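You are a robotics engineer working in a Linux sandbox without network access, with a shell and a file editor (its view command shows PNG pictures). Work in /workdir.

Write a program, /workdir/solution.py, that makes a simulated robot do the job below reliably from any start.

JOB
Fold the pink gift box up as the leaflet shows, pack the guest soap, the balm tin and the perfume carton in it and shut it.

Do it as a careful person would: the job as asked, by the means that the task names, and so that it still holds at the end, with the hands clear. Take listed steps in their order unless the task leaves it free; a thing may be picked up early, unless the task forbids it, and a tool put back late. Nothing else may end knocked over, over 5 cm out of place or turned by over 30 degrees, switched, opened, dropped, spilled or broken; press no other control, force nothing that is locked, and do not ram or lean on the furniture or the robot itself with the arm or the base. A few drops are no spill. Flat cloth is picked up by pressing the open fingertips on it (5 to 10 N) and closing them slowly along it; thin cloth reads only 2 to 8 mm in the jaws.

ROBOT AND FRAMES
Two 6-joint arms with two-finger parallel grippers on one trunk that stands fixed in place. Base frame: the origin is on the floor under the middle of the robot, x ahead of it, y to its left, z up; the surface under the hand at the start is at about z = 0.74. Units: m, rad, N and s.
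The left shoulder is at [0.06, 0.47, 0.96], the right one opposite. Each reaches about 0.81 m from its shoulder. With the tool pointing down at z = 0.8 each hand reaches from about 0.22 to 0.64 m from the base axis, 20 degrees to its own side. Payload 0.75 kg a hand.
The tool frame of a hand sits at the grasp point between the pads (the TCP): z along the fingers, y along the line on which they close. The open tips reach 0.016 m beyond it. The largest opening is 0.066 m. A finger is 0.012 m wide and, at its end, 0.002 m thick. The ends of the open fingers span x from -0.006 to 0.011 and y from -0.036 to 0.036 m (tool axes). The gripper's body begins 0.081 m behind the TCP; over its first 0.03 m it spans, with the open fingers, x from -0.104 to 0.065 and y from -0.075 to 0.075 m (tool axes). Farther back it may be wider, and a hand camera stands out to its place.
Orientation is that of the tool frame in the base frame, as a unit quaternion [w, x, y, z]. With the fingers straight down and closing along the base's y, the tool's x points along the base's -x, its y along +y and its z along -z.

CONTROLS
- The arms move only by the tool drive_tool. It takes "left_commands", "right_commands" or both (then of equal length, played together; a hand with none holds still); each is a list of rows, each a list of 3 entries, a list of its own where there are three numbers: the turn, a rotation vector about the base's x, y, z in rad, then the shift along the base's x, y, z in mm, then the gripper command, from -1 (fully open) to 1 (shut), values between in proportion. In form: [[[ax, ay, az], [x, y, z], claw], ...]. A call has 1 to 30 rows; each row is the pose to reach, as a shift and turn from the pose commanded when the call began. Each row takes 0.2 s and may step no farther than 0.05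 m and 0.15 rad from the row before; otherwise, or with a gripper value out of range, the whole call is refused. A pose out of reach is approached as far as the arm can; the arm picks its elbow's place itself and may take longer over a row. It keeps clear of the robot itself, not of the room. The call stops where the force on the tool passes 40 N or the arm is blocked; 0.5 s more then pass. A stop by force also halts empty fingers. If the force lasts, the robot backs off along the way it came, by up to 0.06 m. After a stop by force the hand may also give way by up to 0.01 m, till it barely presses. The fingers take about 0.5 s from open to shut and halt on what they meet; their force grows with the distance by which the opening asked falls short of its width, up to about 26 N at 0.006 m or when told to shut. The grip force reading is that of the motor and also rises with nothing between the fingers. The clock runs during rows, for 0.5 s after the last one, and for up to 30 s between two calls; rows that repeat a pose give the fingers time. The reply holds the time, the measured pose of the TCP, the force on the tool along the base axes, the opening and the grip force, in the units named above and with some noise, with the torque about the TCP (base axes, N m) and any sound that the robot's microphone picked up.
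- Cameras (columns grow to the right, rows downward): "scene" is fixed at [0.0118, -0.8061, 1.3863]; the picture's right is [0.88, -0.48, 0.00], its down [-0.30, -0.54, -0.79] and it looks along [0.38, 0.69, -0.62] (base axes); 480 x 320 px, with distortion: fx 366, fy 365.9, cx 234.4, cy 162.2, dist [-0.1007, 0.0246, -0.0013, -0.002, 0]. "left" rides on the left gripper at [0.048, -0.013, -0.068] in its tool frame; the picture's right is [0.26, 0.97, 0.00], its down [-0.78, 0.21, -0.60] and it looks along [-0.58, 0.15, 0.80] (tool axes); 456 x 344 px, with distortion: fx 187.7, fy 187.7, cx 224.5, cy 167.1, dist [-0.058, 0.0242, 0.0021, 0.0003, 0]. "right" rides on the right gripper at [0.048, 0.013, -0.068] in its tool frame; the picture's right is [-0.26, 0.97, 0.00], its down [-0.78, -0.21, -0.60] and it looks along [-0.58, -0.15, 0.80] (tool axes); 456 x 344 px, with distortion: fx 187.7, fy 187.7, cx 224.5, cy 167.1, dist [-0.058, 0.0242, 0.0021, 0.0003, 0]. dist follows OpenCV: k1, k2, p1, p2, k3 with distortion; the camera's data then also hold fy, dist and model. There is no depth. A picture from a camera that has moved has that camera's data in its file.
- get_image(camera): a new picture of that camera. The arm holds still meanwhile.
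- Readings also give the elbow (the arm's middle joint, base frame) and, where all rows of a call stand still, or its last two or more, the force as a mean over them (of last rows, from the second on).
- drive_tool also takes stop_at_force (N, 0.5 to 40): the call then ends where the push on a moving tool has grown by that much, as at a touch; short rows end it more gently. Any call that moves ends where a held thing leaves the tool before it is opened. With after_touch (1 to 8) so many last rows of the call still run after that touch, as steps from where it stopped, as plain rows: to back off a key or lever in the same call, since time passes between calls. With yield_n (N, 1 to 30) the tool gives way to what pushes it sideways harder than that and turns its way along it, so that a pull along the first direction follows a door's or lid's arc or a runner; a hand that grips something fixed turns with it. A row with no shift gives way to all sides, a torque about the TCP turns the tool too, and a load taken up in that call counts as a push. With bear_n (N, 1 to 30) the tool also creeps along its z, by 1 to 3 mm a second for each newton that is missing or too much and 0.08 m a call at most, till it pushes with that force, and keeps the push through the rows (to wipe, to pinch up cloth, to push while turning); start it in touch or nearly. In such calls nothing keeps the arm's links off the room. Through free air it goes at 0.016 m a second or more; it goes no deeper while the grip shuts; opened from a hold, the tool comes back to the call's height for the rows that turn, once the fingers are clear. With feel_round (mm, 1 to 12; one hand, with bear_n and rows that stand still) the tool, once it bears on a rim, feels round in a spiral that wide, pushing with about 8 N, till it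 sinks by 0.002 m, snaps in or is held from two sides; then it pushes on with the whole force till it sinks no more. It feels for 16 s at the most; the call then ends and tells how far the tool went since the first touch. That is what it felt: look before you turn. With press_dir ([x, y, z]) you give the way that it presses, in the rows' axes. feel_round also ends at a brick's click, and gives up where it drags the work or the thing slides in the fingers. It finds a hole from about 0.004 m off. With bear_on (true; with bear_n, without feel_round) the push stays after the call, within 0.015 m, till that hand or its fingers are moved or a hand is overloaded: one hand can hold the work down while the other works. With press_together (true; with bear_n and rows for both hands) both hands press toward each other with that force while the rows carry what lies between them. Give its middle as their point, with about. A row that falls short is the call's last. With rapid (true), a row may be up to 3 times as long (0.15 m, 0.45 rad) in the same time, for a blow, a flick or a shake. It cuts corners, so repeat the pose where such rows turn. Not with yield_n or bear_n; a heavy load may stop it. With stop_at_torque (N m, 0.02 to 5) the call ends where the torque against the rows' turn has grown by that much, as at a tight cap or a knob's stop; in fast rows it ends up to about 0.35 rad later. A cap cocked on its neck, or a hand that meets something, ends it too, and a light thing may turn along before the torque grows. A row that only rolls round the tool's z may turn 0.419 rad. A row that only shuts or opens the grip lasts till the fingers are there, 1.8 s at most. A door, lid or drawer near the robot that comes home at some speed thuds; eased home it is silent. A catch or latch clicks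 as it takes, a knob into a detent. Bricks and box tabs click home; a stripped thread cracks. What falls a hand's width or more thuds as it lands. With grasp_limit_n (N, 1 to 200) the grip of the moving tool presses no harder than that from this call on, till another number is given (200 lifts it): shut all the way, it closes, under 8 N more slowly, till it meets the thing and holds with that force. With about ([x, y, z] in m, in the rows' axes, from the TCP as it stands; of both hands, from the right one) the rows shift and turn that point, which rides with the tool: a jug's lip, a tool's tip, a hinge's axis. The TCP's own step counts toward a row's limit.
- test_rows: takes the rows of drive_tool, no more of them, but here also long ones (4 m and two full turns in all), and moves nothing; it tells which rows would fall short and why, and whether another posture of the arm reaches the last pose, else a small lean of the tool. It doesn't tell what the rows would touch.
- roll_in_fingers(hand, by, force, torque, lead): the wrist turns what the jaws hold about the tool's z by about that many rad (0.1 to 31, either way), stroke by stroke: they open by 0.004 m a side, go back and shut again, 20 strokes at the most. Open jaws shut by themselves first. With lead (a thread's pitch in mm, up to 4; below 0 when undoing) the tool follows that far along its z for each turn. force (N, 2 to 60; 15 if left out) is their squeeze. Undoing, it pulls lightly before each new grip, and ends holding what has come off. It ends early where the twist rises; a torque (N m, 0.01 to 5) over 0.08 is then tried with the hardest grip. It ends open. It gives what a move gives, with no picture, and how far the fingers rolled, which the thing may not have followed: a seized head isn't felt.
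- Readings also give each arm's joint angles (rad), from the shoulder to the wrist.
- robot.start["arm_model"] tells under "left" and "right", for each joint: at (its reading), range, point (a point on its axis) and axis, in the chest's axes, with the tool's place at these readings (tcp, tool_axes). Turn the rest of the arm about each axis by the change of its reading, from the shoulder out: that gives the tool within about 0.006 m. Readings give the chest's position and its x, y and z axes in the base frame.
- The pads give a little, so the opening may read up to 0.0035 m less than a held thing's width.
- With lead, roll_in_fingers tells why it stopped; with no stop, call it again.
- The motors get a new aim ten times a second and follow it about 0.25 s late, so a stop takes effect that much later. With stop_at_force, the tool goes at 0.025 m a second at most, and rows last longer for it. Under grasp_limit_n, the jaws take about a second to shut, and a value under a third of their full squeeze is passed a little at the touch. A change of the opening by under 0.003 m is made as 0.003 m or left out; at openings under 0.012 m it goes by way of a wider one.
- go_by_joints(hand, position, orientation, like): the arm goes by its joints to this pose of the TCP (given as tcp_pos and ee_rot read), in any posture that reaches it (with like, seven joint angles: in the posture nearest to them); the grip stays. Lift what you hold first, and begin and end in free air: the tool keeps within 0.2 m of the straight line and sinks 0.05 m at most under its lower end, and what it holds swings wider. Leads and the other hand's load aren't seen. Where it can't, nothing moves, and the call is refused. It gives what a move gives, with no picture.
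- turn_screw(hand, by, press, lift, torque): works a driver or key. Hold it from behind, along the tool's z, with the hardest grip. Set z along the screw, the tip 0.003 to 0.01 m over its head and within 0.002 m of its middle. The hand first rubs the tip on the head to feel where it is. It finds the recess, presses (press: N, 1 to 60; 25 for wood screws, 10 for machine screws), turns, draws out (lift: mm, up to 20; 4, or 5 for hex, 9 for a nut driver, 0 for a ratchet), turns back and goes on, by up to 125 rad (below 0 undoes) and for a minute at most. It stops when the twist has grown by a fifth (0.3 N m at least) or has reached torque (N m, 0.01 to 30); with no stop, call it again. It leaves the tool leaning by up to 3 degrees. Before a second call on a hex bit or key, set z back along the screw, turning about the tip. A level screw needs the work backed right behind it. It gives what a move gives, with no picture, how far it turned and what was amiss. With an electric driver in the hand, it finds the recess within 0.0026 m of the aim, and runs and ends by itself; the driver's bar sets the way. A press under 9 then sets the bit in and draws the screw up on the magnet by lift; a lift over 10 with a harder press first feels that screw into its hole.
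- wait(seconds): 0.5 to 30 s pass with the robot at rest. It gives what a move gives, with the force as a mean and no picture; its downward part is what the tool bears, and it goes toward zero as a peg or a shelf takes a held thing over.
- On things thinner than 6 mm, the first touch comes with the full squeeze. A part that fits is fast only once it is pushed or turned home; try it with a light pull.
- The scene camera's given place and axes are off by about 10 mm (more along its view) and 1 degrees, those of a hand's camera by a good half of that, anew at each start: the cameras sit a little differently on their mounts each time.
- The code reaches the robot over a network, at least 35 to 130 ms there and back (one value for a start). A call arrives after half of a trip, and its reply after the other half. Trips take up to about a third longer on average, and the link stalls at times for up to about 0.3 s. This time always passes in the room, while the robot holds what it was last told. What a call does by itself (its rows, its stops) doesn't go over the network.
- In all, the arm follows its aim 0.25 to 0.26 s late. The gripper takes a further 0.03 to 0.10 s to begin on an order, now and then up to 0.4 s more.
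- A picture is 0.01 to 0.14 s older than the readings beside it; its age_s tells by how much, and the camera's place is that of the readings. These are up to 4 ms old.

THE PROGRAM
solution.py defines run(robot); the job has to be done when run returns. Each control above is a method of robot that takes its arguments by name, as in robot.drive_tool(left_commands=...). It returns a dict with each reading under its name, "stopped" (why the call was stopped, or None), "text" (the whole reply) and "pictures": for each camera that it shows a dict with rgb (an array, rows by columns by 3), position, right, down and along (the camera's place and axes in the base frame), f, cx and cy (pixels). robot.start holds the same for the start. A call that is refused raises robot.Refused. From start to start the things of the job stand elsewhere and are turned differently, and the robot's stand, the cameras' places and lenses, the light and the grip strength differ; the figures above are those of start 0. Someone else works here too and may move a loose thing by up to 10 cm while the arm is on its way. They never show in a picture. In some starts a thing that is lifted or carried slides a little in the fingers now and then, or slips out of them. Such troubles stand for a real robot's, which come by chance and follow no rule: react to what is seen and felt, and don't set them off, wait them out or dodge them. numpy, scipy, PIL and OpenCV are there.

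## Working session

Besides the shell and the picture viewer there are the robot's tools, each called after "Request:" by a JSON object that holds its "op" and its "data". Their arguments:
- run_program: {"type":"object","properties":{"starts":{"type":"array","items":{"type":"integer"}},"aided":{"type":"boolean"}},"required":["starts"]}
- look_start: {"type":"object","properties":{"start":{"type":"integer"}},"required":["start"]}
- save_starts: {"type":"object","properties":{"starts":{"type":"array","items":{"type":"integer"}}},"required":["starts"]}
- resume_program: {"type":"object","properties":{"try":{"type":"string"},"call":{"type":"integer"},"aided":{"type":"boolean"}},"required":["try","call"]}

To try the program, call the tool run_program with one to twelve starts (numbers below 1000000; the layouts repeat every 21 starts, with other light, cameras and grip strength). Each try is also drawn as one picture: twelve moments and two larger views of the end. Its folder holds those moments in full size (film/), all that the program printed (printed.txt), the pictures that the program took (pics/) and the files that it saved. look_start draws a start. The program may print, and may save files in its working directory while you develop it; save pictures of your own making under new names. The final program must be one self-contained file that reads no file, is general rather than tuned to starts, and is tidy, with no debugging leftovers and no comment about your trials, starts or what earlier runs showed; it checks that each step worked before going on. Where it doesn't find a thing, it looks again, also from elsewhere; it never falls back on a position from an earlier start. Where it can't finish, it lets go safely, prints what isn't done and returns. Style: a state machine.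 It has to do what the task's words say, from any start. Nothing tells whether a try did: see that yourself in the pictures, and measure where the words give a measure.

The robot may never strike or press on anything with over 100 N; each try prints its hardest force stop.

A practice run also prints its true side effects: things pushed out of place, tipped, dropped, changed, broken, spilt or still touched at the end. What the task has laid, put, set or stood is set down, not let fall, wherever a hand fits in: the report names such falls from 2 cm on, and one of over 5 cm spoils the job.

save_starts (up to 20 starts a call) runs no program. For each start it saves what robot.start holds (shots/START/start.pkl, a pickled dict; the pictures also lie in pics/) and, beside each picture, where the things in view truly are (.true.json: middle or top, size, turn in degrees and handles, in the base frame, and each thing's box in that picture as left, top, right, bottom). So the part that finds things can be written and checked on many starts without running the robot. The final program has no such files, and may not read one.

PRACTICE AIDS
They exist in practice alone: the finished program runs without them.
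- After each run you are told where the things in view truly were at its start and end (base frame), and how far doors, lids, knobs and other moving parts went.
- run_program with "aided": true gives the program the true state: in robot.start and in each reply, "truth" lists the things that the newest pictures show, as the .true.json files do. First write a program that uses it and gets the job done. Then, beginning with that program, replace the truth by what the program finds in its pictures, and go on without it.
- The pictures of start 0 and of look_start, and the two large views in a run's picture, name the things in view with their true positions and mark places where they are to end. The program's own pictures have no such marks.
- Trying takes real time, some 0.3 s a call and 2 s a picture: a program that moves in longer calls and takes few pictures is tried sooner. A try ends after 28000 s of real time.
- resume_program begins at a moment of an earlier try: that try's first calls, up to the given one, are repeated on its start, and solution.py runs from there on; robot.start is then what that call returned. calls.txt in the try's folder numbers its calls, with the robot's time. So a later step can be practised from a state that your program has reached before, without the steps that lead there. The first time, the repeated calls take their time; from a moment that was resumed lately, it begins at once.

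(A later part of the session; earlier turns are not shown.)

```bash
cd /workdir && cat src/30_vision.py src/40_plan.py
```

```text
# ---------------------------------------------------------------- seeing

# The table top as a grid of cells.
CELL = 4
GROUND = np.stack(np.meshgrid(np.arange(100., 900, CELL), np.arange(-760., 760, CELL), 0,
                              indexing="ij"), -1)[:, :, 0]
# The least share of a gift's pixels, glare aside, that have its colour.
OWN_COLOUR = {SOAP: 0.62, TIN: 0.35, CARTON: 0.45}


def camera_pose(picture):
    """The camera's place and axes as the picture's data give them."""
    u, _, vt = np.linalg.svd(V(picture["right"], picture["down"], picture["along"]).T)
    return 1000 * V(*picture["position"]) - TABLE, u @ vt


def grown(mask, size):
    """The mask widened by size pixels, or narrowed if size is negative."""
    disc = cv2.getStructuringElement(cv2.MORPH_ELLIPSE, (2 * abs(size) + 1,) * 2)
    return (cv2.dilate if size > 0 else cv2.erode)(mask.astype(np.uint8), disc) > 0


def filled(mask):
    """The mask without its holes and its thin lines."""
    solid = np.uint8(grown(grown(mask, -1), 1))
    outlines = cv2.findContours(solid, cv2.RETR_EXTERNAL, cv2.CHAIN_APPROX_SIMPLE)[0]
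    cv2.drawContours(solid, outlines, -1, 1, -1)
    return solid > 0


def table_colour(colours, usual):
    """The table's colour in a picture: that of the bluest pixels, or of those as blue as usual."""
    red, blue, light = colours
    blueness = np.where(light > 3.8, blue - red, -1)
    typical = np.percentile(blueness, 97) if usual is None else usual[1] - usual[0]
    bluish = blueness > typical - 0.16
    return np.median(colours[:, bluish], 1) if bluish.sum() > 1500 else usual


class View:
    """An undistorted picture, its camera and its pixels sorted by colour."""

    def __init__(self, picture, arm=None, usual_cast=None):
        self.arm = arm
        if arm:
            self.joints, self.width = arm.joints, arm.width
        self.eye, self.axes = arm.eye(arm.joints) if arm else camera_pose(picture)
        self.focus = V(picture["f"], picture.get("fy", picture["f"]))
        self.centre = V(picture["cx"], picture["cy"])
        lens = np.c_[np.r_[np.diag(self.focus), [[0, 0]]], np.r_[self.centre, 1]]
        rgb = cv2.undistort(np.float32(picture["rgb"]), lens, V(*picture.get("dist", [0] * 5)))
        self.shape = rgb.shape[:2]

        # Colours count relative to the blue table's, which cancels the camera's cast.
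        smooth = cv2.GaussianBlur(rgb, (0, 0), 0.8)
        self.glare = smooth.max(2) > 240
        r, g, b = cv2.split(np.log(smooth + 4))
        colours = np.array([r - g, b - g, g])
        self.cast = table_colour(colours, usual_cast)
        red, blue, light = colours - self.cast[:, None, None]
        self.table = ((red - blue < np.minimum(0.15, 0.22 + 0.15 * light)) & (light > -1.1)
                      & (red < 0.13))
        rosy = red + 0.08 * (smooth[..., 0] > 250)      # a clipped red is redder than it shows
        self.pink = ((rosy > 0.27 - 0.15 * np.minimum(light, 0)) & (light > -0.8)
                     & (rosy + 2 * blue > 0.06) & (rosy - 2 * blue > 0.36))
        self.pale = ~self.table & ~self.pink & (light > -0.1)
        self.backdrop = self.table | self.pink | self.pale      # what the fingers show against
        olive = (blue < -0.17) & (red + 0.2 * blue < 0.095) & (light > -0.5)
        golden = (blue < -0.3) & (red > 0.17) & (light > -1)
        cream = filled(self.pale | olive | golden)
        self.gifts = {SOAP: (blue < -0.08) & (red < 0.14), TIN: (blue < -0.12) & (red > 0.14),
                      CARTON: (red > 0.4) & (red - 2 * blue < 0.36) & (light < 0)}
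        purple = filled(grown(grown(self.gifts[CARTON], 2), -2))
        self.blobs = {SOAP: cream, TIN: cream, CARTON: purple}
        sharp = cv2.GaussianBlur(rgb, (0, 0), 0.6)
        self.grey = sharp.mean(2)
        self.redness = sharp[..., 0] - np.exp(self.cast[0]) * sharp[..., 1]

    def pixels(self, points, error=np.zeros(6)):
        """Where the points show, with the camera turned and shifted by error."""
        turn = rot(np.radians(error[:3]))
        return self.project((points - self.eye - error[3:]) @ turn @ self.axes)

    def project(self, points):
        return points[..., :2] / np.maximum(points[..., 2:], 5) * self.focus + self.centre

    def hit(self, pixels, height):
        """Where the rays through the pixels come down to a height."""
        rays = ((pixels - self.centre) / self.focus) @ self.axes[:, :2].T + self.axes[:, 2]
        return self.eye + rays * (height - self.eye[2]) / np.minimum(rays[..., 2:], -1e-3)

    def correct(self, error):
        self.eye, self.axes = self.eye + error[3:], rot(np.radians(error[:3])) @ self.axes

    def cover(self, solids, zoom=1, error=np.zeros(6)):
        """The pixels that convex solids, given by their corners, cover."""
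        mask = np.zeros(np.multiply(self.shape, zoom), np.uint8)
        corners = np.int32(16 * ((self.pixels(np.vstack(solids), error) + 0.5) * zoom - 0.5))
        for part in np.split(corners, np.cumsum([len(solid) for solid in solids[:-1]], dtype=int)):
            cv2.fillConvexPoly(mask, cv2.convexHull(part), 1, shift=4)
        return mask.view(bool)

    def support(self, solids, good, bad):
        """How many more good pixels than bad ones the solids cover."""
        mask = self.cover(solids)
        return np.count_nonzero(mask & good) - np.count_nonzero(mask & bad)

    def from_above(self, image, height=0):
        """An image's values on the grid of the table, for things of that height."""
        at = np.float32(self.pixels(GROUND + height * UP))
        return cv2.remap(np.float32(image), at, None, cv2.INTER_LINEAR)


def sample(image, pixels, order=1):
    return map_coordinates(image, [pixels[..., 1], pixels[..., 0]], order=order)


def across(project, points, along, outward):
    """The pixels of edge points and the unit vectors there that lead out across the edge."""
    pixels = project(points)
    normals = unit(project(points + 0.1 * along) - pixels)[:, ::-1] * V(1, -1)
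    side = np.sum(normals * (project(points + 0.1 * outward) - pixels), 1, keepdims=True)
    return pixels, np.where(side < 0, -normals, normals)


def find_edges(image, inside, outside, pixels, normals, reach):
    """Where along each normal the image falls from an inside pixel to an outside one."""
    steps = np.arange(-reach - 3, reach + 3.1, 0.5)
    line = pixels[:, None] + steps[:, None] * normals[:, None]
    values = sample(image, line)
    fall = values[:, 4:-6] - values[:, 6:-4]
    before, here, after = fall[:, :-2], fall[:, 1:-1], fall[:, 2:]
    merit = (here * (here >= before) * (here > after) / (1 + (steps[6:-6] / reach) ** 2)
             * sample(inside, line[:, 2:-10], 0) * sample(outside, line[:, 12:], 0))
    best = np.arange(len(line)), merit.argmax(1)
    found = merit[best] > 2
    vertex = 0.25 * (before - after) / (before + after - 2 * here - 1e-6)
    shift = steps[6:-6][best[1]] + vertex[best]
    return found, (pixels + shift[:, None] * normals)[found], normals[found]


def climb(score, x, steps, halvings=3):
    """Raise score(x) by trying steps along each coordinate, ever shorter ones."""
    best, moves = score(x), np.diag(np.asarray(steps, float))
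    for _ in range(halvings):
        before = -np.inf
        while best > before:
            before = best
            for move in np.r_[moves, -moves]:
                value = score(x + move)
                if value > best:
                    best, x = value, x + move
        moves = moves / 2
    return best, x


def refine(errors, x, prior, spread, scale, noise):
    """One robust Gauss-Newton step; values with no spread stay as they are."""
    free = spread > 0
    e = errors(x)
    J = np.transpose([(errors(x + 1e-3 * d) - e) / 1e-3 for d in np.diag(spread)[free]])
    away, step = (x - prior)[free] / spread[free], np.zeros(free.sum())
    for _ in range(6):
        weighted = J.T / (1 + ((e + J @ step) / scale) ** 2) / noise ** 2
        step = -np.linalg.solve(weighted @ J + np.eye(len(step)), weighted @ e + away)
    return x + step @ np.diag(spread)[free]


def outline_marks(view, box, error, reach):
    """Match the model's outline with the edges between card and table in a view."""
    points, turns = box.edges()
    along, face = np.einsum("nij,nj->ni", turns, EDGE_ALONG), turns[..., 2]
    pixels, normals = across(lambda p: view.pixels(p, error), points, along, np.cross(along, face))
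    free = ~sample(view.cover(box.polygons(), 3, error), (pixels + normals + 0.5) * 3 - 0.5, 0)
    # The outline runs along the outer face of upright card and along the top of level card.
    outer = np.sign(np.sum((view.pixels(points + face, error) - pixels) * normals, 1))
    depth = CARD / 2 * outer * (1 - face[:, 2] ** 2) + 1.1 * face[:, 2] * np.abs(face[:, 2])
    pixels = view.pixels(points + depth[:, None] * face, error)
    found, pixels, normals = find_edges(view.redness, view.pink, view.table,
                                        pixels[free], normals[free], reach)
    index = np.flatnonzero(free)[found]
    return index, depth[index, None], pixels, normals


def fit_outline(views, box, spread, camera_spread, reaches):
    """Fit the box and the cameras to the outline: the box, the cameras' errors, the matches."""
    size = len(box.values)
    x = prior = np.r_[box.values, np.zeros(6 * len(views))]
    spread = np.r_[spread, np.tile(np.repeat(camera_spread, 3), len(views))]

    def errors(x):
        (points, turns), cameras = Box(x[:size]).edges(), x[size:].reshape(-1, 6)
        return np.concatenate([
            np.sum((view.pixels(points[i] + depth * turns[i, :, 2], error) - pixels) * normals, 1)
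            for view, error, (i, depth, pixels, normals) in zip(views, cameras, marks)])

    for reach in reaches:
        marks = [outline_marks(view, Box(x[:size]), error, reach)
                 for view, error in zip(views, x[size:].reshape(-1, 6))]
        x = refine(errors, x, prior, spread, reach / 3, reach * 0.7)
    return Box(x[:size]), x[size:].reshape(-1, 6), np.count_nonzero(np.abs(errors(x)) < 1)


def find_blank(views):
    """The flat blank's rough place, from its shape alone."""
    votes = sum(view.from_above(1.0 * view.pink - view.table - view.pale) for view in views)
    best = -np.inf, None
    for yaw in range(-180, 180, 6):
        shape = np.zeros((129, 129), np.float32)
        for corners in Box((0, 0, yaw)).polygons():
            cv2.fillPoly(shape, [np.int32(corners[:, 1::-1] / CELL + 64.5)], 1)
        match = cv2.filter2D(votes, -1, shape, borderType=cv2.BORDER_CONSTANT)
        if match.max() > best[0]:
            best = match.max(), GROUND.reshape(-1, 3)[match.argmax()] + V(0, 0, yaw)
    return Box(best[1])


def locate_camera(view, blank):
    """Put the view's camera where the flat blank shows it to be; tell if that worked."""
    seen = climb(lambda place: view.support(Box(place).polygons(), view.pink, view.table),
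                 blank.place, (24, 24, 6))[1]
    turn = Rz(blank.place[2] - seen[2])
    view.eye = turn @ (view.eye - seen * V(1, 1, 0)) + blank.place * V(1, 1, 0)
    view.axes = turn @ view.axes
    camera_spread = (4, 20) if view.arm else (1, 15)
    _, errors, matches = fit_outline([view], blank, 0 * blank.values, camera_spread,
                                     (18, 12, 8, 5, 3, 2, 2))
    view.correct(errors[0])
    return matches > 90 and misfit([view], blank) < 0.02


def misfit(views, box, leaflet=None):
    """The share of the model's pixels in which the views contradict it."""
    wrong = right = 0
    for view in views:
        mask = view.cover(box.polygons())
        pink = view.pink if leaflet is None else view.pink & ~view.cover([placed(LEAFLET, leaflet)])
        labels = cv2.connectedComponents(np.uint8(grown(pink, -1)))[1]
        card = np.isin(labels, labels[mask]) & (labels > 0)
        wrong += np.count_nonzero(grown(mask, -2) & view.table | card & ~grown(mask, 2))
        right += np.count_nonzero(mask & view.pink)
    return (wrong + 10) / (right + 10)


def measure_box(views, box, unsure, search=False):
    """Fit the box to the views; of the creases, only the unsure ones may have changed much."""
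    def score(values):
        polygons = Box(values).polygons()
        return sum(view.support(polygons, view.pink, view.table) for view in views)

    def slide(values, shifts):
        def score_at(place):
            return score(np.r_[place, values[3:]])

        place = max((values[:3] + shift for shift in shifts), key=score_at)
        return np.r_[climb(score_at, place, (12, 12, 4))[1], values[3:]]

    far = product(range(-120, 121, 30), range(-120, 121, 30), range(-45, 46, 15))
    values = slide(box.values, far if search else [ZERO])
    spread = np.r_[30, 30, 10, np.full(len(PANELS) - 1, 2.0)]
    for index in (PANEL_INDEX[name] + 2 for name in unsure):
        tries = np.tile(values, (17, 1))
        tries[1:, index] = np.arange(0, 121, 8)
        values = max(tries, key=lambda v: score(v) - 2 * abs(v[index] - box.values[index]))
        spread[index] = 15
    fitted = fit_outline(views, Box(slide(values, [ZERO])), spread, (0.15, 0.7), (8, 5, 3, 2, 2))[0]
    return Box(np.where(spread > 2, fitted.values, box.values))


def finger_edges(arm, width):
    """Points on the fingers' outline in the tool frame, with the way along and out."""
    edges = []
    for s, (back, front, tip, slope, flare) in ((arm.side, (-2.37, 7.44, 17.25, 0.102, 0.249)),
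                                                (-arm.side, (-2.48, 7.29, 17.75, 0.203, 0.199))):
        corner, outer = V(back, s * width / 2, tip), V(front, s * (width / 2 + 2), tip)
        for start, along, outward, distances in (
                (corner, V(-slope, 0, -1), V(-1, 0, 0), np.arange(2, 40, 3)),
                (corner, V(1, 0, 0), UP, np.linspace(2, 8, 6)),
                (outer, V(0.27, s * flare, -1), V(1, s, 0), np.arange(4, 32, 2.5))):
            edges += [(start + d * along, along, outward) for d in distances]
    return np.array(edges).transpose(1, 0, 2)


def finger_errors(arm, views, reach):
    """Find the fingers' outline; gives a function that tells how far a camera mount misses it."""
    def project(points, error=arm.mount_error):
        eye, axes = arm.eye_in_hand(error)
        return views[0].project((points - eye) @ axes)

    marks = []
    for view in views:
        points, along, outward = finger_edges(arm, view.width)
        dark = view.grey < 0.6 * np.median(view.grey[view.backdrop])
        found, pixels, normals = find_edges(-view.grey, dark, view.backdrop & ~dark,
                                            *across(project, points, along, outward), reach)
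        marks.append((points[found], pixels, normals))
    points, pixels, normals = map(np.vstack, zip(*marks))
    return lambda error: np.sum((project(points, error) - pixels) * normals, 1)


OFFSET_SPREAD = np.radians([0.9, 0.7, 0.7, 2.5, 2, 2.5])
MOUNT_SPREAD = V(0.6, 0.6, 0.6, 4, 4, 4)


def fit_mount(arm, views):
    """Find how the camera sits on the hand from where the open fingers show."""
    (points, _, outward), (eye, axes) = finger_edges(arm, FULL_OPEN), arm.mount
    shifts = V(*product(np.arange(-18, 19, 1.5), repeat=3))
    backdrop = np.mean([view.backdrop for view in views], 0)
    outside, inside = (sample(backdrop, views[0].project((beside - eye - shifts[:, None]) @ axes))
                       for beside in (points + 2 * outward, points - 2 * outward))
    arm.mount_error = np.r_[ZERO, shifts[np.sum(outside - inside, 1).argmax()]]
    for reach in (10, 6, 4, 3):
        arm.mount_error = refine(finger_errors(arm, views, reach), arm.mount_error, 0,
                                 MOUNT_SPREAD, reach / 3, reach)


def fit_arms(arms, sightings):
    """Fit the joints' offsets and the cameras' mounts to where the cameras were found.

    sightings holds a list for each place that the blank has had, the present one last:
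    the views with their cameras' poses in the box frame. Gives the blank and the typical miss.
    """
    fingers = [finger_errors(arm, [view for group in sightings for view, _, _ in group
                                   if view.arm is arm][-6:], 3) for arm in arms]

    def misses(x):
        for arm, values in zip(arms, x[:24].reshape(2, 12)):
            arm.offset, arm.mount_error = values[:6], values[6:]
        out = []
        for group, place in zip(sightings, x[24:].reshape(-1, 3)):
            for view, eye, axes in group:
                p, R = view.arm.eye(view.joints)
                ahead = placed(V(eye + 130 * axes[:, 2]), place)[0] - p - 130 * R[:, 2]
                out.append(np.r_[3 * np.degrees(rotvec(Rz(place[2]) @ axes @ R.T)), ahead])
        return np.ravel(out)

    def errors(x):
        return np.concatenate([misses(x)] + [f(arm.mount_error) for f, arm in zip(fingers, arms)])

    def place_from(view, eye, axes):
        p, R = view.arm.eye(view.joints)
        turn = R @ axes.T
        return V(*(p - turn @ eye)[:2], np.degrees(np.arctan2(turn[1, 0], turn[0, 0])))

    places = np.ravel([place_from(*group[0]) for group in sightings])
    x = np.r_[np.ravel([(arm.offset, arm.mount_error) for arm in arms]), places]
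    spread = np.r_[np.tile(np.r_[OFFSET_SPREAD, MOUNT_SPREAD], 2), [200] * len(places)]
    for scale in (30, 10, 4, 2, 2):
        x = refine(errors, x, np.r_[np.zeros(24), places], spread, scale, 1)
    return Box(x[-3:]), np.percentile(np.abs(misses(x)), 80)


def find_leaflet(views, blank, room):
    """The leaflet's place, from the part of the table that it hides; None if there is none."""
    classes = []
    for view in views:
        spots = view.hit(np.dstack(np.indices(view.shape)[::-1]), 0)
        printed = view.pale | view.pink & ~view.cover(blank.polygons())
        classes.append((view, printed & (room.on_table(spots) > 0)))

    def score(place):
        return sum(view.support([placed(LEAFLET, place)], printed, view.table)
                   for view, printed in classes)

    guesses = np.array(list(product(range(480, 800, 60), range(-400, 401, 100), (-35, 0, 35))))
    support, place = climb(score, max(guesses, key=score), (32, 32, 12), 5)
    return place if support > 3000 else None


def find_table(views):
    """The table top as far as it has been seen: rows (a, b, c) of a x + b y + c < 0."""
    seen = np.zeros(GROUND.shape[:2], bool)
    for view in views:
        steep = norm(GROUND - view.eye, axis=2) < 2.6 * view.eye[2]
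        seen |= steep & grown(view.from_above(grown(view.table, -1)) > 0.5, -4)
    return ConvexHull(GROUND[grown(seen, 4)][:, :2]).equations


def fit_gift(views, gift, place):
    """Fit a gift's outline near a place: how well it fits (up to 1) and its place."""
    classes = [(view, view.blobs[gift], ~view.blobs[gift] & (view.table | view.pink))
               for view in views]
    corners = gift_corners(gift)

    def score(place):
        return sum(view.support([placed(corners, place)], good, bad) for view, good, bad in classes)

    starts = [place + V(0, 0, turn) for turn in ((0,) if gift is TIN else (0, 45, 90, 135))]
    fits = [climb(score, start, (8, 8, 12), 5) for start in starts]
    support, place = max(fits, key=lambda fit: fit[0])
    area = sum(np.count_nonzero(view.cover([placed(corners, place)])) for view in views)
    return support / (area + 20), place


def find_gift(views, gift, room, likeness=0.58):
    """The place of the blob on the table that is most like the gift, if any is like it enough."""
    best = likeness, None
    for view in views:
        count, labels, stats, middles = cv2.connectedComponentsWithStats(np.uint8(view.blobs[gift]))
        own = np.bincount(labels[view.gifts[gift] & ~view.glare], minlength=count)
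        shares = own / (np.bincount(labels[~view.glare], minlength=count) + 1)
        for area, share, middle in zip(stats[1:, 4], shares[1:], middles[1:]):
            if area < 60 or share < OWN_COLOUR[gift]:
                continue
            place = view.hit(middle, gift.height / 2)
            size = np.count_nonzero(view.cover([placed(gift_corners(gift), place)]))
            if room.free(place) > 0 and 0.5 * size < area < 1.6 * size:
                quality, place = fit_gift([view], gift, place)
                mask = view.cover([placed(gift_corners(gift), place)])
                around = (view.table | view.pink)[grown(mask, 4) & ~grown(mask, 2)]
                quality -= (1 - around.mean()) / 2 + norm(place[:2] - view.eye[:2]) / 4000
                if quality > best[0]:
                    best = quality, place
    return best[1]


# ---------------------------------------------------------------- room to work

# Balls (x, y, z, radius in the tool frame) that hold the rail, body, cameras and open fingers.
HAND_BALLS = V(*[(0, y, -80, 28) for y in (-48, -24, 0, 24, 48)],
               (-5, 0, -115, 38), (0, 0, -160, 35), (0, 0, -200, 42),
               (-88, 0, -110, 32), (-50, 0, -118, 15), (50, 13, -72, 15), (50, -13, -72, 15),
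               (7, 30, -42, 19), (7, -30, -42, 19), (3, 0, 0, 15))


def hand_balls(pose):
    return HAND_BALLS[:, :3] @ np.swapaxes(pose.R, -1, -2) + pose.p[..., None, :]


def beyond(*gaps):
    """The distance from a solid, given the distances beyond its faces; below 0 inside."""
    return norm(np.maximum(gaps, 0), axis=0) + np.minimum(np.max(gaps, 0), 0)


def off_platform(points):
    return beyond(points[..., 0] - PLATFORM_X, points[..., 2] - PLATFORM_Z)


def viewpoint(arm, target, distance, tilt=35, spin=0, lean=0, ahead=0):
    """The pose in which the camera sees the target between the fingertips, or ahead of them."""
    R = aim(90 * arm.side, tilt, (90 + spin) * arm.side) @ Ry(lean)
    eye = arm.mount[0]
    return Pose(target - R @ (eye + distance * Ry(-ahead) @ unit(TIP * UP - eye)), R, FULL_OPEN)


class Room:
    """The table's outline and the leaflet's place."""

    def __init__(self, table=None, leaflet=None):
        self.table, self.leaflet = table, leaflet

    def on_table(self, points):
        """How far inside the table's edge the points lie."""
        return -(points[..., :2] @ self.table[:, :2].T + self.table[:, 2]).max(-1)

    def off_leaflet(self, points):
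        if self.leaflet is None:
            return np.full(points.shape[:-1], np.inf)
        x, y, z = np.moveaxis((points - self.leaflet * V(1, 1, 0)) @ Rz(self.leaflet[2]), -1, 0)
        depth, half, height = LEAFLET[3]
        off_face = (z * depth - x * height) / np.hypot(depth, height)
        return beyond(off_face, np.abs(y) - half, z - height)

    def free(self, points):
        """How far the spots under the points are from the table's edge and the leaflet."""
        return np.minimum(self.on_table(points), self.off_leaflet(points * V(1, 1, 0)))

    def margin(self, arm, pose):
        """The room (mm) that a hand has in a pose; a joint near its limit counts as little room."""
        joints, room = arm.solve(pose.p, pose.R)
        balls = hand_balls(pose)
        gaps = np.minimum(off_platform(balls), self.off_leaflet(balls)) - HAND_BALLS[:, 3]
        return np.minimum(gaps.min(-1), np.minimum(200 * room + 8, 130 * (joints[..., 4] - 0.15)))
```

```bash
cd /workdir && cat src/45_poses.py src/47_stages.py
```

```text
# ---------------------------------------------------------------- hand poses in the box frame

LEADING, TRAILING = 1, -1


def touch(arm, point, azimuth, tilt, width=0, force=ZERO, finger=0, roll=90, lean=0):
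    """The pose that has a fingertip (or the middle between the two) at a point."""
    R = aim(azimuth, tilt, roll * arm.side) @ Ry(lean)
    tip = V(2.5 - 5 * np.sign(lean), arm.side * finger * (width / 2 + 1), TIP)
    return Pose(V(*point) - R @ tip, R, width, V(*force))


class Leaf(NamedTuple):
    """A panel that lies flat, and how the hands go about raising it."""
    name: object
    hinge: tuple        # a point on its crease
    depth: float        # from the crease to the edge
    azimuth: float      # the way the hand comes, over the edge to the crease
    width: float        # the opening of that hand while it swings the panel
    hold: tuple         # where the other hand pins the card down, and its tilt
    lean: float = 0     # sideways, of the swinging hand, for the sake of its reach
    levers: tuple = ((7, 20), (15, 26))     # inset of the inner tip and angle of each lift

    def point(self, out, up):
        return V(*self.hinge, up) - out * V(*cs(self.azimuth), 0)

    def sight(self):
        """The point to look at in order to measure the panel."""
        return V(*self.hinge, 10) * V(0.33, 0.7, 1)

    def pin(self, arm, slope=0):
        """The fingertips stand on the card, which may slope up from the back wall's crease."""
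        x, y, tilt = self.hold
        point = V(x, WALL_Y, 4) + (y - WALL_Y) * V(0, *cs(slope))
        return touch(arm, point, self.azimuth + 180, tilt - 0.6 * slope)

    def lever(self, arm, inset, tilt, width):
        """The leading tip stands inside the hinge, the trailing one beyond the edge."""
        return touch(arm, self.point(-inset, 3), self.azimuth, tilt, width, ZERO, LEADING)

    def wedge(self, arm, out, up, push_in=0, push_up=0, tilt=42):
        """The trailing tip of the slanted hand is this far out from the hinge and up."""
        force = V(*cs(self.azimuth), 0) * push_in + push_up * UP
        return touch(arm, self.point(out, up), self.azimuth, tilt, self.width, force, TRAILING,
                     lean=self.lean)

    def under(self, arm, angle, radius, force, tilt):
        """The trailing tip pushes on the underside of the panel, raised by an angle."""
        c, s = cs(angle)
        out, up = radius * c + 2 * s, 1.5 + radius * s - 2 * c
        return self.wedge(arm, out, up, force * s, force * c, tilt)


def side_leaf(end):
    return Leaf(("side", end), (SIDE_X * end, 0), WALL, azimuth=90 + 90 * end, width=60,
                hold=(-42 * end, 0, 36))


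def wing_leaf(end, lean):
    return Leaf(("wing", end), (WING_X * end, 152), WING, azimuth=90 + 90 * end, width=40,
                hold=(-24 * end, 116, 38), lean=lean)


TOP_LEAF = Leaf("top", (0, TOP_Y), 44.7, azimuth=90, width=50, hold=(0, -70, 44),
                levers=((1, 22), (8, 28)))
FLAP_LEAF = Leaf("flap", (0, FLAP_Y), FLAP, azimuth=-90, width=56, hold=(0, 120, 40))


def side_point(end, angle, up, y):
    """A point on a side wall that stands at an angle."""
    c, s = cs(angle)
    return V(end * (SIDE_X + up * c), y, 1.5 + up * s)


def side_grip(arm, end, angle):
    return touch(arm, side_point(end, angle, 22, 20), 90 + 90 * end, 6 if angle < 80 else 2)


def ear_grip(arm, end, way, angle, side_angle=80):
    """The fingers pinch the front (way -1) or back (way 1) ear, turned in by an angle."""
    (c, s), (side_c, side_s) = cs(angle), cs(side_angle)
    point = side_point(end, side_angle, 22, way * (EAR_Y + 41 * c))
    return touch(arm, point + 41 * s * V(-end * side_s, 0, side_c), 90 + 90 * end,
                 min(90 - side_angle, 12), roll=arm.side * end * way * (90 - angle))


def ear_squeeze(arm, end, angle, spare=0):
    """The jaws span the corner between a side wall and its back ear, turned in by an angle."""
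    c, s = cs(90 - angle / 2)
    point = V(end * SIDE_X, EAR_Y, 24) + (28 * c - 8) * V(-end * s, -c, 0)
    width = 56 * s + 3 * c + spare
    return touch(arm, point, 90 + 90 * end, 2, width, roll=-arm.side * end * angle / 2)


def floor_pin(arm, end):
    """The fingertips pin the floor down while the other hand works at an end."""
    return touch(arm, (-22 * end, 24, 4), 90 * end - 90, 38)


def brace(end, width, height=4, force=0):
    """One tip stands on the floor of the box; the other finger draws a side wall upright."""
    R = Ry(-6 * end) @ aim(-90, 27)
    tip = V(5, -np.sign(R[0, 1]) * end * (width / 2 + 1), TIP)
    return Pose(V(44 * end, 14, height) - R @ tip, R, width, -force * UP)


def nip(arm, angle, width=0, up=32, force=0, bend=76):
    """The fingers pinch the standing inner wall while the front wall is raised by an angle."""
    (c, s), (c2, s2) = cs(angle), cs(angle + bend)
    point = -40, -WALL_Y - WALL * c - up * c2, 1.5 + WALL * s + up * s2
    return touch(arm, point, 90, 90 - 0.8 * angle - bend, width, force * V(0, s, c))


def before_front(arm, y, z, tilt=50):
    return touch(arm, (0, y, z), 90, tilt, 64, ZERO, TRAILING)


def front_push(arm, angle, force):
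    """The trailing tip pushes on the outer face of the front wall, raised by an angle."""
    c, s = cs(angle)
    pose = before_front(arm, -WALL_Y - 29 * c - 2.5 * s, 1.5 + 29 * s - 2.5 * c,
                        np.interp(angle, (20, 80), (50, 58)))
    return pose.pushing(0, force * s, force * c)


def span(arm, trailing, leading):
    """The pose that has the two tips at two points that lie along the box's y."""
    _, y, z = leading - trailing
    tilt = max(np.degrees(np.arctan2(z, arm.side * y)), 0)
    return touch(arm, trailing, 90 * arm.side, tilt, np.hypot(y, z) - 2, ZERO, TRAILING)


def front_roll(arm, dip, height, gap=0, out=24):
    """One tip holds the front wall up; the other lies on the inner wall, which dips by an angle."""
    (c, s), (top_c, top_s) = cs(dip), cs(min(dip, 0))
    return span(arm, V(0, -59, height), V(0, -WALL_Y + 6.7 * top_c + out * c + (2 + gap) * s,
                                          42.8 - 6.7 * top_s - out * s + (2 + gap) * c))


def front_grip(arm, tip=0):
    """The fingers pinch the finished front wall, with the box tipped forward by an angle."""
    c, s = cs(tip)
    return touch(arm, (0, -58 + 5 * c - 24 * s, 5 * s + 24 * c), 90, 3 + tip)


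def lid_point(back, lid, out, off=2.5):
    """A point off the lid's outer face, and the direction into that face."""
    (c, s), (c2, s2) = cs(back), cs(back + lid)
    normal = V(0, -s2, c2)
    return V(0, WALL_Y + 41 * c + out * c2, 1.5 + 41 * s + out * s2) - off * normal, normal


def behind_lid(arm, y, z):
    return touch(arm, (0, y, z), -90, 50)


def lid_push(arm, back, lid, out=56, width=0, force=0, off=2.5):
    """The leading tip pushes on the lid's outer face, at these angles of back wall and lid."""
    point, (_, y, z) = lid_point(back, lid, out, off)
    tilt = np.interp(back + lid, (65, 98, 115, 140), (55, 60, 60, 46))
    return touch(arm, point, -90, tilt, width, force * V(0, y, max(z, 0)), LEADING)


def lid_pull(arm, back):
    """The tips lie on the inner face of the lid, which is in line with the back wall."""
    return touch(arm, lid_point(back, 0, 45, -2.5)[0], -90, 20)


def straddle(arm, lid, x=0, out=56):
    """One tip holds the back wall up; the other lies on the lid."""
    return span(arm, V(x, 59.5, np.interp(lid, (65, 90), (32, 20))),
                lid_point(90, lid, out)[0] + V(x, 0, 0))


def rim_hold(arm, y=-41, z=48):
    """The flat of the fingers lies on top of the front wall."""
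    return touch(arm, (0, y, z), 90, 68, 30, roll=0)


def before_flap(arm, y, z):
    return touch(arm, (0, y, z), 90, 60)


def flap_push(arm, lid, flap, force=0, off=2.5):
    """The tips push on the flap's outer face, at these angles of lid and flap."""
    c, s = cs(90 + lid + flap)
    normal = V(0, -s, c)
    point = lid_point(90, lid, FLAP_Y - LID_Y, 0)[0] + 19 * V(0, c, s) - off * normal
    return before_flap(arm, *point[1:]).pushing(*force * normal)


# Where each gift is to lie in the box, turned as the hand needs it.
BERTH = {SOAP: V(-47, 3, 0), TIN: V(3, 3, 50), CARTON: V(49, 3, 0)}


def gift_grip(arm, lean=15, cant=0):
    """A grip across a gift's width, in its own frame, leaning about the jaws' line or canted."""
    R = aim(90 * arm.side, lean) @ about(0, np.radians(cant))
    return Pose((10 + 0.2 * abs(cant)) * UP - R @ V(2.5, 0, TIP - 3), R)


# ---------------------------------------------------------------- where the work is done

# The hands work on what faces them, so the box is turned between the stages of the job.
Stage = namedtuple("Stage", "box poses lean")


def facing(arm, yaw):
    """Which end of the box (the sign of its x) points toward an arm."""
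    return arm.side if wrap(yaw) < 0 else -arm.side


def swing_poses(arm, other, leaf):
    """The poses that tell whether the hands have room to swing a panel over."""
    return [(arm, leaf.wedge(arm, leaf.depth + 10, 0)), (arm, leaf.wedge(arm, leaf.depth + 10, 70)),
            (arm, leaf.wedge(arm, -0.6 * leaf.depth, 15, tilt=25)), (other, leaf.pin(other))]


def flat_leaf_poses(arm, other, leaf):
    """The telling poses for a panel that has to be prised off the table."""
    return swing_poses(arm, other, leaf) + [(arm, leaf.lever(arm, 14, -23, 56)),
                                            (arm, leaf.lever(arm, 6, 3, 56).raised(60))]


def lid_leaf_poses(arm, other, leaf):
    """The telling poses for a panel of the sloping lid."""
    return swing_poses(arm, other, leaf) + [(other, leaf.pin(other, 30).raised(55))]


def end_poses(arms, yaw, lean):
    """The telling poses for the sides and ears or, given a lean of the hands, for the wings."""
    poses = []
    for arm, other in (arms, arms[::-1]):
        end = facing(arm, yaw)
        if lean is None:
            poses += flat_leaf_poses(arm, other, side_leaf(end))
            poses += [(arm, ear_grip(arm, end, way, a)) for way in (1, -1) for a in (0, 160)]
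        else:
            poses += lid_leaf_poses(arm, other, wing_leaf(end, lean))
            poses += [(arm, ear_squeeze(arm, end, angle)) for angle in (76, 172)]
            poses.append((other, floor_pin(other, end)))
        if end < 0:
            poses.append((arm, side_grip(arm, end, 70 if lean is None else 88)))
    return poses


def front_poses(right, left):
    """The telling poses for the front wall."""
    return flat_leaf_poses(right, left, TOP_LEAF) + [
        (right, nip(right, 38)), (right, before_front(right, -135, 10)),
        (right, front_roll(right, -22, 30, 10, 20)), (left, side_grip(left, -1, 70)),
        (left, brace(1, 60, 75)), (left, brace(-1, 60))]


def lid_poses(right, left):
    """The telling poses for the flap, the back wall, packing and shutting."""
    return lid_leaf_poses(left, right, FLAP_LEAF) + [
        (right, front_grip(right).raised(50)), (right, rim_hold(right, -80, 53)),
        (right, before_flap(right, -95, 80)), (left, behind_lid(left, 250, 12)),
        (left, straddle(left, 90)), (left, side_grip(left, -1, 88))] + [
        (arm, gift_grip(arm).at(BERTH[gift]).raised(55))
        for arm, gift in ((left, SOAP), (left, TIN), (right, CARTON))]


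def plan_stage(room, box, choices):
    """The best place for the box among the choices (yaw, poses, lean, handicap)."""
    corners = np.vstack(box.moved(ZERO).polygons())
    best = -np.inf, None
    for yaw, poses, lean, handicap in choices:
        yaws = range(yaw - 28, yaw + 29, 7)
        places = V(*product(range(260, 500, 10), range(-120, 121, 15), yaws))
        feet = np.vstack([corners[:4]] + [pose.p for _, pose in poses if pose.p[2] < 45])
        margins = [room.margin(arm, pose.at(places)) for arm, pose in poses]
        margins += [room.off_leaflet(placed(corners, places)).min(1),
                    room.on_table(placed(feet, places)).min(1) + 10,
                    off_platform(placed(corners, places)).min(1) + 35]
        score = (np.minimum(np.min(margins, 0), 30) - 0.15 * np.abs(places[:, 2] - yaw) - handicap
                 - 0.01 * norm(places[:, :2] - box.place[:2], axis=1))
        if score.max() > best[0]:
            best = score.max(), Stage(box.moved(places[score.argmax()]), poses, lean)
    if best[0] < -15:
        raise GiveUp("there is no room to work on the box")
    return best[1]


def plan_stages(room, arms, blank):
    """Where the box is to lie for its sides, front, back ears, back wall, wings and lid."""
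    sides = plan_stage(room, blank, [
        (yaw, end_poses(arms, yaw, None), 0, 0.2 * abs(wrap(yaw - blank.place[2])) - 15)
        for yaw in (-90, 90)])
    box = Box(sides.box.values)
    for name in product(("side", "front ear", "back ear"), (1, -1)):
        box[name] = 70
    front = plan_stage(room, box, [(0, front_poses(*arms), 0, 0)])
    box = Box(front.box.values)
    for name in ("front", "top", "inner"):
        box[name] = 90
    ends = plan_stage(room, box, [
        (yaw, end_poses(arms, yaw, lean), lean, handicap)
        for yaw, lean, handicap in ((-90, -7, 0), (-90, -15, 3), (90, 0, 6))])
    lid = plan_stage(room, box, [(0, lid_poses(*arms), 0, 0)])
    return [sides, front, ends, lid, ends, lid]


def route(room, box, goal):
    """Places that lead the box to a goal and keep it off the leaflet and on the table."""
    change = np.r_[goal[:2] - box.place[:2], wrap(goal[2] - box.place[2])]
    count = 2 + int(max(norm(change[:2]) / 20, abs(change[2]) / 8))
    points, floor = box.moved(ZERO).edges()[0][::5], PANELS[0].corners
    detours = V(*product(range(-60, 61, 10), range(-60, 61, 10), [0]))
    places = []
    for t in np.arange(1, count) / count:
        tries = box.place + change * t + detours
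        gap = np.minimum(room.off_leaflet(placed(points, tries)).min(1),
                         room.on_table(placed(floor, tries)).min(1) + 25)
        merit = 2 * np.minimum(gap, min(25, 100 * t)) - norm(detours, axis=1)
        places.append(tries[merit.argmax()])
    return places + [box.place + change]


def drag_poses(room, arms, places):
    """For each hand, the poses that keep its fingertips on one spot of the sliding blank."""
    def poses(arm, y, tilt):
        spot = V(0, y, 4) + Rz(-(places[0, 2] + places[-1, 2]) / 2) @ V(0, -78 * arm.side, 0)
        return [touch(arm, tip, 75 * arm.side, tilt) for tip in placed(V(spot), places)[:, 0]]

    def margin(ways):
        return min(20, *[room.margin(arm, pose) for arm in arms for pose in ways[arm]])

    return max(({arm: poses(arm, y, tilt) for arm in arms}
                for tilt, y in product((28, 38, 15), (40, 0, 80, -40, 120))), key=margin)


def swept(room, box, stage):
    """Points that the box and the low parts of the hands cover on the way to a stage and in it."""
    places = [box.place] + route(room, box, stage.box.place)
    points = placed(box.moved(ZERO).edges()[0][::3], places)
    balls = np.array([hand_balls(pose.at(stage.box.place)) for _, pose in stage.poses])
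    rims = balls[:, :, None] + HAND_BALLS[:, 3, None, None] * Rz(np.arange(0, 360, 45))[..., 0]
    low = rims[balls[..., 2] - HAND_BALLS[:, 3] < 28]
    return np.vstack([points.reshape(-1, 3), low.reshape(-1, 3)])[:, :2]


def turned_alike(gift, place):
    """The places that look the same as this one."""
    return place + np.outer(np.arange(0, 360, 15 if gift is TIN else 180), UP)


def gift_room(keep_out, gift, places):
    """How far a gift at each of the places is from the points in the tree keep_out."""
    spine = V(*[(0, y * (gift.length - gift.width) / 2, 0) for y in (-1, 0, 1)])
    return keep_out.query(placed(spine, places)[..., :2])[0].min(-1) - 0.65 * gift.width


def carry_room(room, arm, grip, places):
    """The room that a hand has for bringing a gift to each of the places."""
    pose = grip.at(places)
    return np.minimum(room.margin(arm, pose), room.margin(arm, pose.raised(130)))


def choose_grip(room, arm, gift, place, goal=None):
    """The least slanted grip that has room, if possible at the goal too, and its frame."""
    places, choices = turned_alike(gift, place), []
    for lean, cant in product((15, 0, -15, 30, -30), (0, 8, -8, 16, -16)):
        grip = gift_grip(arm, lean, cant)
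        pose = grip.at(places)
        margin = np.minimum(room.margin(arm, pose), room.margin(arm, pose.raised(70)))
        merit = (np.minimum(margin, 22) - 0.5 * abs(cant) - 0.1 * abs(lean - 15)
                 - np.abs(arm.solve(pose.p, pose.R)[0][:, 5]))
        if goal is not None:
            merit += 12 * (carry_room(room, arm, grip, goal) > 10)
        choices.append((merit.max(), grip, places[merit.argmax()]))
    return max(choices, key=lambda choice: choice[0])[1:]


def choose_spot(room, keep_out, arm, grip, gift, place, others):
    """A place nearby where the gift is out of the way and easy to pick up again."""
    spots = V(*product(range(240, 680, 20), range(-560, 561, 20), range(0, 360, 45)))
    gaps = [gift_room(keep_out, gift, spots), room.free(placed(gift_corners(gift), spots)).min(1)]
    gaps += [carry_room(room, arm, pose, spots) for pose in (grip, gift_grip(arm))]
    gaps += [norm(spots[:, :2] - other[:2], axis=1) - 60 for other in others]
    pose = grip.at(spots)
    merit = (np.minimum(np.min(gaps, 0), 45) - 0.03 * norm(spots[:, :2] - place[:2], axis=1)
             - 2 * np.abs(arm.solve(pose.p, pose.R)[0][:, 5]))
    return spots[merit.argmax()]
```

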